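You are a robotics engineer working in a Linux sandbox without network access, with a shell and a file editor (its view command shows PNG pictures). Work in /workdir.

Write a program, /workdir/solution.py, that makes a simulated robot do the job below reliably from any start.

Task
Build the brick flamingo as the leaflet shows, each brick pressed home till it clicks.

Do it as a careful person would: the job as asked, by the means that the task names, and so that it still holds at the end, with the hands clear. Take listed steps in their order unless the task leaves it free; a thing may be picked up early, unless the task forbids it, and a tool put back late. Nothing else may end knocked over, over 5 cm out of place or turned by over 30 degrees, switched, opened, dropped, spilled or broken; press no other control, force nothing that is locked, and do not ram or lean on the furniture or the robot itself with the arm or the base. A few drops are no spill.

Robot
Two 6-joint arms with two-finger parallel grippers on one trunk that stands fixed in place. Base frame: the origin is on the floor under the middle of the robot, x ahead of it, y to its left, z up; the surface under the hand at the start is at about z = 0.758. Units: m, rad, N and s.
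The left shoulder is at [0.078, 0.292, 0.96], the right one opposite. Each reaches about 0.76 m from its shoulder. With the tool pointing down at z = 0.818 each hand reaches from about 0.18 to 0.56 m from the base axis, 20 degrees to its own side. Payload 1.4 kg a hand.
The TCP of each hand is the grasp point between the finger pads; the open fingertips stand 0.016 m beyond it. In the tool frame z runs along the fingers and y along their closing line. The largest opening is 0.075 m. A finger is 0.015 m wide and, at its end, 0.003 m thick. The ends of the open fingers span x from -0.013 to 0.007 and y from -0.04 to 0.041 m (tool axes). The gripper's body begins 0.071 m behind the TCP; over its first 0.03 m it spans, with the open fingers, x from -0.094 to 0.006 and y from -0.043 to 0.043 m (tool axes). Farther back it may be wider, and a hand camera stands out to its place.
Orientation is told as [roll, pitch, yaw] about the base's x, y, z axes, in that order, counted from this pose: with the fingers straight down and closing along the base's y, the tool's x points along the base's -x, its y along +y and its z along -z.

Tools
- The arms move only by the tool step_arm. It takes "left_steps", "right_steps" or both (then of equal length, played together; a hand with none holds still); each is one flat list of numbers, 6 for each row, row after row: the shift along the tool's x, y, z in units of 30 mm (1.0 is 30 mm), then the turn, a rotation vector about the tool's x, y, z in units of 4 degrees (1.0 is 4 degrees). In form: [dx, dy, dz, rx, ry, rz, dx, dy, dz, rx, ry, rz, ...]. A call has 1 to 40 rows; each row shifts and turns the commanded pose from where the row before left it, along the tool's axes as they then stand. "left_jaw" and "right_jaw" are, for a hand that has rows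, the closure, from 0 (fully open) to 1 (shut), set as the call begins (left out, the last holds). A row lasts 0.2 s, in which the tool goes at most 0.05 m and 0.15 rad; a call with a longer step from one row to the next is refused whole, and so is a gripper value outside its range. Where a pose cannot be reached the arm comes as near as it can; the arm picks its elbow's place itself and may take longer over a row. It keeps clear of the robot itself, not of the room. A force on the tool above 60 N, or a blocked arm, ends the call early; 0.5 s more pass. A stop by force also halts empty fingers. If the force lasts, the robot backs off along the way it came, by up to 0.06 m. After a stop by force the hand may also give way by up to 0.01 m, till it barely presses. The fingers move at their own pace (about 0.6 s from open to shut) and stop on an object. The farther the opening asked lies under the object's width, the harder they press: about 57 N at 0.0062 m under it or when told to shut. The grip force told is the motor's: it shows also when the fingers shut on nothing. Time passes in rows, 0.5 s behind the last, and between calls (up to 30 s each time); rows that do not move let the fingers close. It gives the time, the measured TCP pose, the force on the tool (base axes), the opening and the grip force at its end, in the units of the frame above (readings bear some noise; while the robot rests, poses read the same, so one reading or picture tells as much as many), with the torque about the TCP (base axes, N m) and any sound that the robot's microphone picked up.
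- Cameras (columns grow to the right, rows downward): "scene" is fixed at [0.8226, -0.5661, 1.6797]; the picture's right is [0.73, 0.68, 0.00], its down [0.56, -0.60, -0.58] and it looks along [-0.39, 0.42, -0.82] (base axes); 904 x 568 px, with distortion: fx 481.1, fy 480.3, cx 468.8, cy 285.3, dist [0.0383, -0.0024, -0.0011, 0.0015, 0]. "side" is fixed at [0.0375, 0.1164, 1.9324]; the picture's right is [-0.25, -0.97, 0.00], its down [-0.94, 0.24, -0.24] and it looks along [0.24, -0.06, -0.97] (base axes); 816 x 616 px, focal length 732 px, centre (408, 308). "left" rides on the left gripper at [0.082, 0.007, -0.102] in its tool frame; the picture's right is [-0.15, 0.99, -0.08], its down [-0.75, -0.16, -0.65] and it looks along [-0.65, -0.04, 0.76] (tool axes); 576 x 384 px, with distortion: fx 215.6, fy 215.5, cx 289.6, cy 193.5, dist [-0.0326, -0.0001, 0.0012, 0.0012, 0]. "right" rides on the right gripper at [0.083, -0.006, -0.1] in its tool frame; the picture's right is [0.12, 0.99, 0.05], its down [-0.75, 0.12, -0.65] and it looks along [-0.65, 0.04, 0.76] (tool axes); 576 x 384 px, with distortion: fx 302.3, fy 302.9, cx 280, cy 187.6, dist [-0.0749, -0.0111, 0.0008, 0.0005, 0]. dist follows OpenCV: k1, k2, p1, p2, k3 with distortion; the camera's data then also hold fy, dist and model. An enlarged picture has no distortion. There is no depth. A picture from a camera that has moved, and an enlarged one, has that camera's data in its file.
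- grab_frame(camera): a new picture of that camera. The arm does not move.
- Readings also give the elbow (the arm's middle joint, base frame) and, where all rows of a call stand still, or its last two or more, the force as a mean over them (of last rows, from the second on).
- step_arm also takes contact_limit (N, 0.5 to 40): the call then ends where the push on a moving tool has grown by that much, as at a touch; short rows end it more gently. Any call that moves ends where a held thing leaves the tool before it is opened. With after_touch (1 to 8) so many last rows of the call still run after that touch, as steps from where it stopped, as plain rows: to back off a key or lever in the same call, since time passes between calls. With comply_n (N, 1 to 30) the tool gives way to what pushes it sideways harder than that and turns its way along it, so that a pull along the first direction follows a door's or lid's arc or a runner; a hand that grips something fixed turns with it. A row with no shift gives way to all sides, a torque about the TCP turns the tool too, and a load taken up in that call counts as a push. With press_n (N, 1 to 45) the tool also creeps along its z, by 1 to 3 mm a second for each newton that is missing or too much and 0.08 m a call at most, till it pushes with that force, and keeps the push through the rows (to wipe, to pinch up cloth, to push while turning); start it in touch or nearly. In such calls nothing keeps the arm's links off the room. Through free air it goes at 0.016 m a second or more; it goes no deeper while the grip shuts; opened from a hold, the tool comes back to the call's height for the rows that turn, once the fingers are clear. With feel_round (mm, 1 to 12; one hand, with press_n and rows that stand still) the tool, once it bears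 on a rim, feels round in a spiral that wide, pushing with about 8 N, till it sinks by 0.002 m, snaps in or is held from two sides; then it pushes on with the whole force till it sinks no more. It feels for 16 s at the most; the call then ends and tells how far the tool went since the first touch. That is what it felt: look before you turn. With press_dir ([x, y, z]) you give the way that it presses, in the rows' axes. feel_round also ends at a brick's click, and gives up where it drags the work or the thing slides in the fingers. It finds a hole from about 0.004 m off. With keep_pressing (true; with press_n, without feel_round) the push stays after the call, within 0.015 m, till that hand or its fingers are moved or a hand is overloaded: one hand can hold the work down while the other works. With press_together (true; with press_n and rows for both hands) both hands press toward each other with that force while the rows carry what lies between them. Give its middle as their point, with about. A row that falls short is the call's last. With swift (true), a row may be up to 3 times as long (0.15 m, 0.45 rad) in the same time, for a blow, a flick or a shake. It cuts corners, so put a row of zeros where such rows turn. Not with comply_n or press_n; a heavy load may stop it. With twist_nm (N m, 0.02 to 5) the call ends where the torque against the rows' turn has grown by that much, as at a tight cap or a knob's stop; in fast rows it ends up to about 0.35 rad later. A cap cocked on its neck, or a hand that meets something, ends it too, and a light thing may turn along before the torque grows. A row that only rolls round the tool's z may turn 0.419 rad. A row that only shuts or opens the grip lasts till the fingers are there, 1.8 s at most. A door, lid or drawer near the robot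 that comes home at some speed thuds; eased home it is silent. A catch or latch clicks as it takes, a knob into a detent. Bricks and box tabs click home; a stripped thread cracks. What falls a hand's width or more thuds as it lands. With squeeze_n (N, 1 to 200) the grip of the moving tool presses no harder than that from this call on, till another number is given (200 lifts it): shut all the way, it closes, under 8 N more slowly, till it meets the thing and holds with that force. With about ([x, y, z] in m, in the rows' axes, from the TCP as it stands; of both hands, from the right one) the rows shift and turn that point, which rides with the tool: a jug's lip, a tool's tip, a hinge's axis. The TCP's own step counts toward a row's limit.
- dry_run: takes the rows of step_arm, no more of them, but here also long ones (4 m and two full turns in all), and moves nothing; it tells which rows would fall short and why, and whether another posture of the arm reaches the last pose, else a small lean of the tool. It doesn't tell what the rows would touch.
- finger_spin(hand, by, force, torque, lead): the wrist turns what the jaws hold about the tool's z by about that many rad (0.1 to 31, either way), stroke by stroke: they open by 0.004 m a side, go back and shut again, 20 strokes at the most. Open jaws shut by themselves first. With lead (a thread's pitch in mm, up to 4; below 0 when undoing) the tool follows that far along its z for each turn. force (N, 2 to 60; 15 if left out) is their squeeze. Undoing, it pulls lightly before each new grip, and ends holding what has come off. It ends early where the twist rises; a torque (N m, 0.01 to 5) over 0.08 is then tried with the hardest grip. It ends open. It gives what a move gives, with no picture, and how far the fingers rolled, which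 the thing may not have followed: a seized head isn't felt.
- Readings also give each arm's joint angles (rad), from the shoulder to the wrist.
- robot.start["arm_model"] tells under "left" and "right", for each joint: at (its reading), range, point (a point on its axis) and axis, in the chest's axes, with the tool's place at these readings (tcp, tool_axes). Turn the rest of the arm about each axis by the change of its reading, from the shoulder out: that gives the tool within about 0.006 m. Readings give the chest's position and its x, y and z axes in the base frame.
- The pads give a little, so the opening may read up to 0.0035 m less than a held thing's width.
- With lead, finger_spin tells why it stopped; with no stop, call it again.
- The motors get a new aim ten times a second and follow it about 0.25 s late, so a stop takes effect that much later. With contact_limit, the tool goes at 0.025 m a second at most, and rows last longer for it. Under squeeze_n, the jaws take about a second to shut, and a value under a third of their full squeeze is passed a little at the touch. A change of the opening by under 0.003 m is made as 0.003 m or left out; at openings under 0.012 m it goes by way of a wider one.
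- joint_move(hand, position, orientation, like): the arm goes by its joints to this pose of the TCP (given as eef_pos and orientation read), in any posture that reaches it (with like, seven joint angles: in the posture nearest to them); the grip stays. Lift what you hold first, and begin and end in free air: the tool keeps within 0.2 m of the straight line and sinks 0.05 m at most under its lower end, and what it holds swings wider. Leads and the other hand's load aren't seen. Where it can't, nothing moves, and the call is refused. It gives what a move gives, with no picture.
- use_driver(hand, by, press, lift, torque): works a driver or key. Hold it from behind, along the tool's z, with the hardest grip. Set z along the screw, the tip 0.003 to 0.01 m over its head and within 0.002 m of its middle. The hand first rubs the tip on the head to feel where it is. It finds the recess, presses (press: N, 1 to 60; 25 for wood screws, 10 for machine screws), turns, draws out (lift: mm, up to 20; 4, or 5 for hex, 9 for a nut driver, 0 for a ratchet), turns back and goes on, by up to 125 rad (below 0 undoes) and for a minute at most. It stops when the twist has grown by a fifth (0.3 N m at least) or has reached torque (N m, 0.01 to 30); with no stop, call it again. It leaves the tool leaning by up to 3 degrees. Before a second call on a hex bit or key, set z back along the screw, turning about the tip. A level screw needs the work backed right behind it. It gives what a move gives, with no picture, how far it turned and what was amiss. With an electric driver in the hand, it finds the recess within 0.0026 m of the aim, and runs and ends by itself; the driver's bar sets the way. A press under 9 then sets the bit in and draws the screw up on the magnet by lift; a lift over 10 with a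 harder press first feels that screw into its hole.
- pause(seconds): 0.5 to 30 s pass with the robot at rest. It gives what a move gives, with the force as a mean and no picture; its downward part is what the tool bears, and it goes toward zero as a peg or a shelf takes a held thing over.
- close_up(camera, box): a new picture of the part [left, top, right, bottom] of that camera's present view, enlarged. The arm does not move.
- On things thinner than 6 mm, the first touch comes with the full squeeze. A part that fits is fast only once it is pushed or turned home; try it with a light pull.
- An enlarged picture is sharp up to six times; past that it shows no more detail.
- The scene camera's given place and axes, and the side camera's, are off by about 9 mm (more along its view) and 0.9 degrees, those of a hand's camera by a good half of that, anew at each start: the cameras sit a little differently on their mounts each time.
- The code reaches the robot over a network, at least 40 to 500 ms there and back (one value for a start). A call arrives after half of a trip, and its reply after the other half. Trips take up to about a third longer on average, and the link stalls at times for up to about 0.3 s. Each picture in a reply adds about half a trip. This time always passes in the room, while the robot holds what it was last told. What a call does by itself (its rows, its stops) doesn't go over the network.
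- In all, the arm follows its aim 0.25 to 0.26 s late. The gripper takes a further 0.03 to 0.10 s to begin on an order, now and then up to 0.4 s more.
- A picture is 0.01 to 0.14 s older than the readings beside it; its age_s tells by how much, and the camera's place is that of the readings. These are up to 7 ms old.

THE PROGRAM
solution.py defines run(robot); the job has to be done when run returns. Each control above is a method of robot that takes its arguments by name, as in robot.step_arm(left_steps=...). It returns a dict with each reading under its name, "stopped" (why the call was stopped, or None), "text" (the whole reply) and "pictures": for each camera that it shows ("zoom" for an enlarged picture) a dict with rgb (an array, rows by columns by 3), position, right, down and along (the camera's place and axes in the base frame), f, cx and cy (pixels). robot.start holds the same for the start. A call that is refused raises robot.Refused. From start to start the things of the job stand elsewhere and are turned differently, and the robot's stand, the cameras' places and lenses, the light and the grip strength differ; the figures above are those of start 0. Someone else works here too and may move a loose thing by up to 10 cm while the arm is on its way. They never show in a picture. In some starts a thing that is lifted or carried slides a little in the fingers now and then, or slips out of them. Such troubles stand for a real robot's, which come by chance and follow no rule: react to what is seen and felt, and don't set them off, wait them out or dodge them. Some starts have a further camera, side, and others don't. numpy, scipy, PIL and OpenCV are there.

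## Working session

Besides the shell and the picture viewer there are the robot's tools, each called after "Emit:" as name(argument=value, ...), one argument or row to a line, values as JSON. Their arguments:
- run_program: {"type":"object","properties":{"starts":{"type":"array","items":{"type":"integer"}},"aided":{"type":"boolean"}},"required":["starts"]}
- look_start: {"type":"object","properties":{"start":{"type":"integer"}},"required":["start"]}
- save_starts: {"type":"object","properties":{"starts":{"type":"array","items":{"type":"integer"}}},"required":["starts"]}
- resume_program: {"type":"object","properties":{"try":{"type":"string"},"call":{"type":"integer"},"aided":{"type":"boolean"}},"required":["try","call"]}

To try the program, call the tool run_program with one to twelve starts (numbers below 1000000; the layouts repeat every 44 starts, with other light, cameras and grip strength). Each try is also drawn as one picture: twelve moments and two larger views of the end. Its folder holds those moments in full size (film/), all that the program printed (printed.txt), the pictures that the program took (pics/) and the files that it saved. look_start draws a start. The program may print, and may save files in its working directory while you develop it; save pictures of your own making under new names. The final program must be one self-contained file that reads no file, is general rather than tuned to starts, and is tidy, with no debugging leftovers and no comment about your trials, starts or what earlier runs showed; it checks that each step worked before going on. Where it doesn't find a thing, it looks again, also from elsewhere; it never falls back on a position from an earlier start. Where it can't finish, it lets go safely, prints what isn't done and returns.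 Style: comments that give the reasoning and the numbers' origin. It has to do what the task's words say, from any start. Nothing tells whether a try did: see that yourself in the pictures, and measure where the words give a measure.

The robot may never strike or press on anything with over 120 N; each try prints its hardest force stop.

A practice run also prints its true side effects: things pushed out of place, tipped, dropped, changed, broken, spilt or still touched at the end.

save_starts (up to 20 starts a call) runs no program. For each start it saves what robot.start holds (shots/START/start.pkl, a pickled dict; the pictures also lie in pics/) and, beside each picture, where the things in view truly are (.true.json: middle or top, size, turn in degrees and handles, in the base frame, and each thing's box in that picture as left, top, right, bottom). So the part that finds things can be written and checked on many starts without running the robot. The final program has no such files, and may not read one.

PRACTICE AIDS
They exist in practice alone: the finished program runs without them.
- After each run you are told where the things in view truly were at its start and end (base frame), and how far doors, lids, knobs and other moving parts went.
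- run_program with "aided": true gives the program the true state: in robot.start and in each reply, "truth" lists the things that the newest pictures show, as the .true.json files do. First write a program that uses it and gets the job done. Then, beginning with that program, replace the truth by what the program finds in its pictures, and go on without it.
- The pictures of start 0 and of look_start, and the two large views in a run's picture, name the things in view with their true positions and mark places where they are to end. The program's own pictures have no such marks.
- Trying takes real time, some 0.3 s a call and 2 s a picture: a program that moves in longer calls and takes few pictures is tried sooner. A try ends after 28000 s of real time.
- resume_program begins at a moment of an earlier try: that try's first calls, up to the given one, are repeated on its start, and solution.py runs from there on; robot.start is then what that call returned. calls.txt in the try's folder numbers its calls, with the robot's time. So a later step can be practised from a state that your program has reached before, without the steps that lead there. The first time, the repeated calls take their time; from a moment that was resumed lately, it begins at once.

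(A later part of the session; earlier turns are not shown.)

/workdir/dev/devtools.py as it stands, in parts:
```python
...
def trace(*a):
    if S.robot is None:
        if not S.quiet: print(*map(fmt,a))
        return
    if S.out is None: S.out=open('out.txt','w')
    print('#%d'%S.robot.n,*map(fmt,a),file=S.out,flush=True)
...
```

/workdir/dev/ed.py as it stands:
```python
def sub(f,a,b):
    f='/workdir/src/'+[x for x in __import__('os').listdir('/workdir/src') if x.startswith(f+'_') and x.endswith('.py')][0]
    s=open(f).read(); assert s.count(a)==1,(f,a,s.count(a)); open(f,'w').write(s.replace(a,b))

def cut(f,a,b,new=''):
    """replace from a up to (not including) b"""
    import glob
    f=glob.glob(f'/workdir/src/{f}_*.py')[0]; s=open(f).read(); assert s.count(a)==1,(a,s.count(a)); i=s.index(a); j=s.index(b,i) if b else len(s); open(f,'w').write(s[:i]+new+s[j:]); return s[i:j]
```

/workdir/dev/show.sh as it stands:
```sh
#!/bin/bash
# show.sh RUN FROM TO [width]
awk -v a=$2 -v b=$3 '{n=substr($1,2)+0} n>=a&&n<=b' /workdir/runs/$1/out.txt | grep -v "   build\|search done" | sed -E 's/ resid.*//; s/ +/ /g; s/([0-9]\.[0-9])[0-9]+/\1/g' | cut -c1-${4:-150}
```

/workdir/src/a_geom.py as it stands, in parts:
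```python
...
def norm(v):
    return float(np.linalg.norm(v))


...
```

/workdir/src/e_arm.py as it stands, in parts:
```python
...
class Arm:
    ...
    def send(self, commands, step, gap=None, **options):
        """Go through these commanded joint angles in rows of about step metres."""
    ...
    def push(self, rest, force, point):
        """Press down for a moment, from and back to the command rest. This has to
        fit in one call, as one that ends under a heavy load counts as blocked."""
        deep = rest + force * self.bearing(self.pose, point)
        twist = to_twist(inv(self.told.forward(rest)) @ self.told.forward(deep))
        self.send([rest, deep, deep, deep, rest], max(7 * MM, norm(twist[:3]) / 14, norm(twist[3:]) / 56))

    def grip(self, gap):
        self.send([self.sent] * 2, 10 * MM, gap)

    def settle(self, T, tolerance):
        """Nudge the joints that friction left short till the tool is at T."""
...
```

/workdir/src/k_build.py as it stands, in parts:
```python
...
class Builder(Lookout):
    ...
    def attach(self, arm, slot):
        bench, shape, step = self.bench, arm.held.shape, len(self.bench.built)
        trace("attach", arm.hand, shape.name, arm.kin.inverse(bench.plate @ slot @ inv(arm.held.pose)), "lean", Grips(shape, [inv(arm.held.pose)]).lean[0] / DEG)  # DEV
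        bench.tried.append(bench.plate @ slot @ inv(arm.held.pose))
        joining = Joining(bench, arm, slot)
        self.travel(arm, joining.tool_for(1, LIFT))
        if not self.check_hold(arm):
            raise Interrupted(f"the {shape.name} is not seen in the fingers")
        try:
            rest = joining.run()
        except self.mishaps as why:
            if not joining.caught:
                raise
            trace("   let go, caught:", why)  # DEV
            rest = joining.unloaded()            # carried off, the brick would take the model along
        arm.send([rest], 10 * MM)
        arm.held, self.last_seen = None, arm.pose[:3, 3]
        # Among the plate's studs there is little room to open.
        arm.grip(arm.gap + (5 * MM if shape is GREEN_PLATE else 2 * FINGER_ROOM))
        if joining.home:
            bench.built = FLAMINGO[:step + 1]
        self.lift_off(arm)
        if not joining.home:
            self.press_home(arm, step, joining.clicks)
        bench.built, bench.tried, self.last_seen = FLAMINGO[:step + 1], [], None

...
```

```bash
cd /workdir && cat src/i_look.py
```

```text
from h_plan import *


# ----------------------------------------------------------------------------
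# Moving about and looking for things
# ----------------------------------------------------------------------------

class GiveUp(Exception):
    """The job cannot be finished."""


def overlap(shape, T, other, U):
    """Whether two bricks would stand in each other."""
    return any((np.abs(apply(inv(A) @ B, 0.6 * b.sole + b.middle) - a.middle) < np.r_[a.half, 14 * MM]).all(1).any()
               for a, A, b, B in ((shape, T, other, U), (other, U, shape, T)))


def resting(T):
    """A tilt under a few degrees is the picture's error rather than the brick's."""
    return upright(T) if tilt_of(T) < 5 * DEG else T


class Lookout:
    def __init__(self, robot):
        self.arms = [Arm(robot, hand) for hand in ("left", "right")]
        self.cameras = [FixedCamera(robot, name) for name in ("scene", "side") if name in robot.start["pictures"]]
        self.mishaps = Interrupted, robot.Refused
        self.bench, self.surveyed = Bench(), False
        self.active = None                   # one arm works while the other stands aside
        self.last_seen = None                # where the next brick went missing

    def park(self, arm):
        self.go_near(arm, arm.kin.forward(HOME + [0.7 * arm.side, 0, 0, 0, 0, 0] + arm.offsets))
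        arm.anchor()
        self.active = None

    def travel(self, arm, goal, gap=None):
        if self.active not in (None, arm):
            self.park(self.active)
        self.active = arm
        if arm.adrift:
            arm.anchor()
        arm.follow(best_path(self.bench, arm, goal, gap or arm.gap), gap=gap)

    def go_near(self, arm, goal, gap=None):
        """To look, or to stand aside, it does no harm to fall a little short."""
        try:
            self.travel(arm, goal, gap)
        except Interrupted as why:
            trace("   fell short", why)  # DEV
            if norm((arm.pose - goal)[:3, 3]) > 0.1:
                arm.glide(arm.above(arm.pose, 2 * LIFT))
                self.travel(arm, goal, gap)

    def nearer_arm(self, place):
        return min(self.arms, key=lambda arm: norm(place - arm.kin.base) - 0.05 * (arm is self.active))

    def survey(self):
        """Calibrate the arms, and find the plate, the bricks and what is in the way."""
        bench = self.bench
        for arm in self.arms:
            self.park(arm)
            for swing in (0.3, 0, 0.7):
                if arm.find_fingers():
                    break
                arm.follow([HOME + [swing * arm.side, 0, 0, 0, 0, 0]], gap=WIDEST)    # another background
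        self.find_build()
        bench.table = bench.plate[2, 3]
        self.calibrate_arms()
        views = []
        for arm in self.arms[::-1]:
            for swing, pitch in ((-0.8, 0), (-0.8, 0.45), (0, 0.45), (0, 0), (0.8, 0), (0.8, 0.45)):
                self.go_near(arm, arm.kin.forward(np.array([swing * arm.side, 0, 0.1, -0.15 - pitch, 0, 0]) + arm.offsets))
                picture = arm.look(ball(arm.pose[:3, 3], 1))
                views.append((picture, clear_part(arm, picture)))
        bench.chart(views)
        self.search([shape for shape, _ in FLAMINGO[1:]])
        bench.take_stock()
        self.surveyed = True

    def calibrate_arms(self):
        bench, views = self.bench, []
        for arm in self.arms:
            poses = viewpoints(bench, arm, bench.plate[:3, 3], 0.36)
            for batch in np.array_split(unlike(arm, poses[:60], 12), 2):
                if sum(view[0] is arm for view in views) < 5:
                    for pose in sorted(batch, key=lambda pose: arm.kin.inverse(pose)[5]):
                        self.go_near(arm, pose)
                        fit = self.sight_build(arm, 1.5)
                        if fit:
                            views.append((arm, arm.read, fit.pose))
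        if any(sum(view[0] is arm for view in views) < 3 for arm in self.arms):
            raise GiveUp("the base plate could not be seen well enough to calibrate the arms")
        bench.plate = calibrate(views)
        bench.table = bench.plate[2, 3]

    def sight_build(self, arm, margin):
        """The fit of the model in a picture from where the hand is, or None.
        Only a plate that is seen whole is sure not to be off by a stud."""
        bench, guess = self.bench, self.bench.plate
        screens = [(arm.held.shape, inv(arm.mount) @ arm.held.pose)] if arm.held else []
        for _ in range(2):
            picture = arm.look(apply(guess, BASE.corners), margin)
            fit = recognise_build(picture, bench.table, bench.built, bench.plate, screens)
            if fit and picture.inside(picture.project(apply(fit.pose, BASE.corners)), -5).all():
                return fit
            guess, margin = (picture.camera @ fit.pose, 1.5) if fit else (guess, 2.3)
        return None

    def check_build(self, arm, tries=3):
        """Look where the model stands now; tells whether it was seen."""
        bench = self.bench
        for pose in unlike(arm, viewpoints(bench, arm, bench.plate[:3, 3], 0.3)[:25], tries):
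            self.go_near(arm, pose)
            fit = self.sight_build(arm, 1.25)
            if fit:
                bench.plate = upright(arm.camera @ fit.pose)
                return True
        return False

    def find_build(self):
        """Look for the plate all over the middle of the table."""
        bench = self.bench
        last = shift(0.46, 0, bench.table) if bench.plate is None else bench.plate
        for step in sorted(lattice([-0.12, 0, 0.12], [-0.36, -0.18, 0, 0.18, 0.36], [0]), key=norm):
            bench.plate = shift(*step) @ last
            holder = [arm for arm in self.arms if arm.held]
            if self.check_build(holder[0] if holder else self.nearer_arm(bench.plate[:3, 3]), 1):
                return
        raise GiveUp("the base plate was not found")

    def take_in(self, picture, place, radius, expected=None):
        """Note the bricks that a hand's picture shows round a place. An expected
        brick that isn't there is forgotten."""
        bench = self.bench
        area, furniture = place[:2] + [[-radius], [radius]], bench.relief(without=bench.loose, parts=[])
        # At the picture's border, the end of a long brick would pass for a short one.
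        seen = [(s.evidence, Brick(s.shape, resting(s.pose))) for s in recognise(picture, place[2], area)
                if picture.inside(picture.project(apply(s.fit.pose, ball(s.shape.middle, s.shape.reach + 6 * MM)))).all()
                and np.abs(s.pose[:2, 3] - place[:2]).max() < radius - s.shape.reach - 5 * MM
                and s.pose[2, 3] > read_map(furniture, s.pose[:3, 3]) - 15 * MM]     # not one of the leaflet's drawings
        if expected:
            bench.loose.remove(expected)
            alike = [brick.pose for _, brick in seen if brick.shape is expected.shape
                     and norm((brick.pose - expected.pose)[:3, 3]) < 25 * MM]
            guess = alike[0] if alike else picture.camera @ locate_brick(picture, expected.shape, expected.pose, 14 * MM).pose
            again = Sighting(picture, expected.shape, nearest_turn(expected.shape, guess, expected.pose))
            trace("   again", expected.shape.name, again.score, again.shape is expected.shape, (again.pose - expected.pose)[:3, 3] / MM, tilt_of(again.pose) / DEG, [(b.shape.name, e) for e, b in seen], again.evidence)  # DEV
            if again.shape in (expected.shape, None) and again.score > 0.42:
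                # From behind, a slope looks like a narrow brick; a tie goes to the earlier view.
                expected.pose = resting(again.pose)
                seen.append((1.3 * again.evidence, expected))
        for _, brick in sorted(seen, key=lambda option: -option[0]):
            known = [(other.shape, other.pose) for other in bench.loose]
            known += [(shape, bench.plate @ slot) for shape, slot in bench.built[1:]]
            spare = sum(shape is brick.shape for shape, _ in FLAMINGO[len(bench.built):])
            if spare and not any(overlap(brick.shape, brick.pose, *other) for other in known):
                bench.loose.append(brick)
                if brick is not expected: trace("   new", brick.shape.name, brick.pose[:3, 3] / MM, yaw_of(brick.pose) / DEG, tilt_of(brick.pose) / DEG)  # DEV

    def inspect(self, place, expected=None, choice=0):
        """Take a close look at a place; another choice gives another viewpoint."""
        arm = self.nearer_arm(place)
        poses = unlike(arm, viewpoints(self.bench, arm, place, 0.3)[:20], choice + 1)
        if len(poses):
            self.go_near(arm, poses[-1], WIDEST)
            self.take_in(arm.look(ball(place, 0.085), 1.0), place, 0.13, expected)

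    def glimpses(self):
        """(shape, place) of what the fixed cameras show, roughly."""
        if self.active:
            self.park(self.active)
        for camera in self.cameras:
            found = []
            for middle in lattice([0.3, 0.5, 0.7], np.linspace(-0.57, 0.57, 5), [self.bench.table]):
                corners = middle + lattice([-0.125, 0.125], [-0.17, 0.17], [0.01])
                found += [(s.shape, s.pose[:3, 3])
                          for s in recognise(camera.look(corners), self.bench.table, corners[[0, -1], :2])]
            yield from sorted(found, key=lambda glimpse: glimpse[1][1])

    def search(self, shapes, near=None):
        """Look till these bricks are known: first where one was last, then where
        the fixed cameras show some, then all over the table."""
        bench = self.bench

        def missing():
            known = [brick.shape for brick in bench.loose]
            return {shape for shape in shapes if known.count(shape) < shapes.count(shape)}

        def places():
            if near is not None:
                for step in sorted(lattice(*[[-0.09, 0, 0.09]] * 2, [0]), key=norm):
                    yield np.r_[near[:2], bench.table] + step, None, 0
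                    if not step.any() and norm((near - bench.plate[:3, 3])[:2]) < 0.1:      # it may lie on the model
                        for shape, slot in bench.built[:1:-1]:
                            yield apply(bench.plate @ slot, shape.studs.top * EZ), None, 0
            for choice in (0, 1):
                for shape, place in self.glimpses():
                    if shape.colour in {shape.colour for shape in missing()} and not any(
                            brick.shape is shape and norm(brick.pose[:3, 3] - place) < 0.04 for brick in bench.loose):
                        yield place, None, choice
                for brick in list(bench.loose):          # one may have been taken for another
                    if brick in bench.loose and any(brick.shape.colour == shape.colour or brick.shape.build == shape.build
                                                    for shape in missing()):
                        yield brick.pose[:3, 3], brick, 1 + choice
                for y in np.arange(-0.7, 0.71, 0.14) + 0.07 * choice:
                    for x in np.arange(0.22, 0.8, 0.11) + 0.05 * choice:
                        yield np.array([x, y, bench.table]), None, 0

        where = places()
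        while missing():
            look = next(where, None)
            if look is None:
                break
            self.inspect(*look)
        trace("search done, missing", [shape.name for shape in missing()])  # DEV
```

```bash
cd /workdir && python3 - <<'E'
import sys; sys.path.insert(0,'dev')
from ed import *
sub('e','''        self.send([rest, deep, deep, deep, rest], max(7 * MM, norm(twist[:3]) / 14, norm(twist[3:]) / 56))
''','''        try:
            self.send([rest, deep, deep, deep, rest], max(7 * MM, norm(twist[:3]) / 14, norm(twist[3:]) / 56))
        except Interrupted as why:           # the jolt of a brick that snaps home can set off the force stop
            trace("   push stopped", why)  # DEV
            self.send([self.read], 10 * MM)
''')
sub('k','''            if not joining.caught:
                raise
''','''            if not joining.caught and arm.clicks == joining.clicks:
                raise
''')
E
dev/show.sh 030_start2 0 335 170 | grep -v "state" | cut -c1-170 | head -70
```

```text
#3 left fingers 1.1 [5.2 -0.9 0.1 -0.2 -0.0 0.0]
#6 right fingers 1.1 [0.7 -4.3 -8.2 -0.0 0.0 -0.6]
#40 calibrated [2.1 2.0 1.0 0.6 1.2 1.5 0.6 0.3 0.6 0.7 1.1 0.8] [464 -127 758] -84.2 ([0.2 0.0 -0.0 0.0 0.4 -3.0] [-0.3 0.1 0.0 -0.2 -0.5 -3.1])
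#66 leaflet [600 -96] -6 17.6 11.5
#85 new orange round brick [379 -589 758] -132 0
#87 new pink 2x2 plate [297 -585 755] -169 5.0
#89 new pink 2x4 brick [590 -571 760] -77.7 0
#91 new red slope [401 -454 762] 86.3 0
#93 new pink round brick [605 -432 757] -122 0
#95 new orange round brick [563 -122 756] -110 0
#99 new orange round brick [615 153 756] -107 0
#118 new black slope [370 -125 757] 146 0
#120 new orange round brick [458 -11 758] -4.8 0
#122 new white slope [549 0.4 760] -68 0
#124 new pink 2x3 brick [383 10 760] -180 0
#124 new white 1x2 brick [335 64 761] 19.3 0
#128 new pink round brick [346 244 756] -121 0
#132 again pink 2x2 plate 1.0 True [1.6 -0.1 3.2] 0.8 ((pink 2x2 plate 158)) 158
#134 again pink 2x4 brick 0.8 True [0.2 0.5 0.2] 4.3 ((pink 2x4 brick 238)) 238
#136 again pink round brick 0.8 True [-0.1 0.2 1.7] 0.6 ((pink round brick 116)) 117
#138 again pink 2x3 brick 0.7 True [0.1 -1.1 0.1] 0.3 ((pink 2x3 brick 175) (white 1x2 brick 116)) 175
#142 again pink round brick 0.8 True [-0.3 -0.6 -0.8] 0.4 ((pink round brick 99.2)) 99.2
#224 new green 2x2 plate [481 196 759] -97.6 0
#238 new pink 2x4 brick [539 246 759] -98.2 0
#316 again pink 2x2 plate 0.9 True [-0.6 -2.0 0.6] 1.6 ((pink 2x2 plate 148) (orange round brick 102)) 148
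#318 again pink 2x4 brick 0.9 True [0.1 1.1 -0.4] 4.2 ((pink 2x4 brick 284)) 284
#320 again pink round brick 0.8 True [0.1 0.3 0.4] 0.5 ((pink round brick 120)) 120
#322 again pink 2x3 brick 0.8 True [-0.6 0.8 0.8] 0.8 ((pink 2x3 brick 175) (white 1x2 brick 84)) 175
#326 again pink round brick 0.8 True [0.3 -0.4 1.6] 0.9 ((pink round brick 114)) 114
#328 again pink 2x4 brick 0.5 True [1.1 -0.8 -2.1] 3.5 ((pink 2x6 brick 308) (green 2x2 plate 150)) 145
#328 new pink 2x6 brick [538 229 757] 82 0
#328 facing [0.2 0.2 0.2 0.2 0.2 0.2 0.5 0.3 0.3 0.4 0.3 0.4 0.7 0.8 0.8]
#328 facing [0.2 0.2 0.2 0.2 0.2 0.3 0.4 0.3 0.3 0.5 0.4 0.9 0.8 1.0 1.0]
#328 plan (1.7)
#328 pick left green 2x2 plate [481 196 759] lean [10] twist 0 pad [0.0 0.0 12] [-0.2 0.8 -0.0 -0.9 0.0 0.0]
#330 again green 2x2 plate 0.8 True [-0.9 -1.3 0.3] 0.7 ((green 2x2 plate 134)) 134
#332 down 0.8 [-0.4 -1.1 0.1] [-1.5 0.9 3.4]
```

```bash
cd /workdir && dev/show.sh 030_start5 398 440 190 | grep -v "state" | head -30; echo; dev/show.sh 030_start70 336 372 230 | grep -v "state" | head -30
```

```text
#398 left [1.5 -0.1 0.2 0.0 -0.5 0.0]
#398 BUILT 8
#398 plan (2.5)
#398 pick left pink round brick [573 86 759] lean [10] twist 0 pad [0.0 0.0 17] [-0.5 1.3 -0.9 -0.3 0.1 -2.0]
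#402 again pink round brick 0.7 True [-1.7 0.2 5.4] 1.1 ((pink round brick 86.8)) 86.9
#404 down 0.7 [2.6 1.4 -3.7] [-4.4 -0.3 -1.8]
#408 settled [2.0 -1.7 11]
#408 INTERRUPTED something keeps the fingers from the pink round brick
#410 plan (3.0)
#410 pick left pink round brick [574 88 761] lean [20] twist 0 pad [0.0 0.0 15] [-0.3 1.2 -0.8 -0.6 -0.0 -0.0]
#412 again pink round brick 0.5 True [-0.6 0.5 2.0] 0.3 ((pink round brick 77.1)) 77
#414 down 0.7 [1.5 -0.5 -3.2] [-1.8 0.9 6.8]
#418 settled [-0.2 -0.9 3.0]
#421 hold 0.7 [0.0 -1.1 -0.8 -0.2 0.0 -0.2] 30.1
#421 deliver [inf 1.8 5.1 inf] inf
#423 attach left pink round brick [-0.5 0.5 0.0 -0.8 -0.2 -0.6] lean 20.2
#425 hold 0.7 [0.0 0.1 -0.0 0.0 -0.0 0.0] 30.1
#426 measure 0.6 0.8 off [2.3 -0.1 31 -0.4 -0.9 -0.1] slip [0.1 0.2 -0.8] place [-0.9 -0.0 -0.4 0.0] F 0.7
#428 measure 0.7 0.8 off [0.2 -1.4 13 -0.3 -0.1 -0.1] slip [0.0 -0.0 0.0] place [1.6 1.0 -0.2 -0.2] F 1.5
#428 hover 0 miss 3.6 [1.9 -3.0 4.1 -1.2 -0.9 -0.1]
#430 measure 0.7 0.8 off [-2.1 -0.0 7.6 0.2 0.5 0.1] slip [-0.0 -0.0 0.0] place [0.2 -0.0 -0.3 0.0] F -0.6
#430 hover 1 miss 1.4 [-1.2 -0.5 4.2 -0.1 0.2 0.1]
#432 measure 0.6 0.8 off [-2.1 0.4 6.9 0.5 0.3 0.2] slip [-0.0 -0.0 0.0] place [0.0 0.3 0.3 -0.0] F 1.4
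#432 hover 2 miss 1.5 [-1.4 0.0 4.2 0.2 0.1 0.2]
#434 measure 0.6 0.8 off [0.1 -1.6 5.9 -0.2 0.2 0.1] slip [-0.0 -0.0 0.0] place [0.1 -0.0 -0.1 -0.0] F 0.6
#434 hover 3 miss 2.0 [0.7 -1.8 4.1 -0.4 0.1 0.1]
#436 measure 0.6 0.8 off [-0.6 1.9 8.6 0.7 0.2 0.0] slip [-0.0 -0.0 0.0] place [-0.1 -0.1 0.2 0.0] F 1.1
#436 hover 4 miss 1.2 [0.4 1.1 4.1 0.2 -0.1 0.0]
#438 measure 0.7 0.8 off [-0.3 2.2 8.7 0.7 0.4 -0.0] slip [0.0 -0.0 0.0] place [-0.0 -0.1 -0.0 -0.0] F 2.2
#438 hover 5 miss 1.7 [0.6 1.5 4.2 0.2 0.0 -0.1]

#336 seating 0 (0.9 0.8 0.7 0.6 0.5 0.2 0.2) 0.8
#336 BUILT 6
#336 plan (1.8)
#336 pick right white slope [305 68 768] lean [10] twist 0 pad [-3.0 0.0 14] [0.9 0.8 -0.1 -0.7 -0.1 -0.8]
#341 again white slope 0.2 False [-1.5 0.0 2.6] 5.9 () 78.5
#341 INTERRUPTED the white slope is no longer there
#347 new white slope [303 69 768] -171 0
#347 plan (4.8)
#347 pick right white slope [303 69 768] lean [10] twist 0 pad [-3.0 0.0 14] [0.9 0.8 -0.1 -0.7 -0.1 -0.8]
#351 again white slope 0.1 False [-1.1 -0.5 4.0] 8.8 () 52.2
#351 INTERRUPTED the white slope is no longer there
#357 new white slope [305 69 768] -171 0
#357 plan (6.6)
#357 pick left white slope [305 69 768] lean [20] twist 0 pad [-3.0 0.0 13] [-1.0 0.3 0.7 -1.2 0.3 -1.9]
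#359 again white slope 0.8 True [-0.9 -1.2 1.0] 0.5 ((white slope 140)) 140
#361 down 0.9 [-0.7 -0.3 0.2] [-1.6 2.7 0.5]
#365 settled [-1.5 2.6 -0.9]
#368 hold 0.9 [-2.7 0.1 0.9 1.0 -0.1 0.3] 30.8
#368 deliver [inf] 5.2
#368 put left white slope [270 108 768] -90
#370 hold 0.9 [0.0 -0.1 -0.3 -0.2 -0.0 -0.3] 30.8
#371 landed [-0.3 -1.6 1.0 -0.2 0.2 0.0]
```

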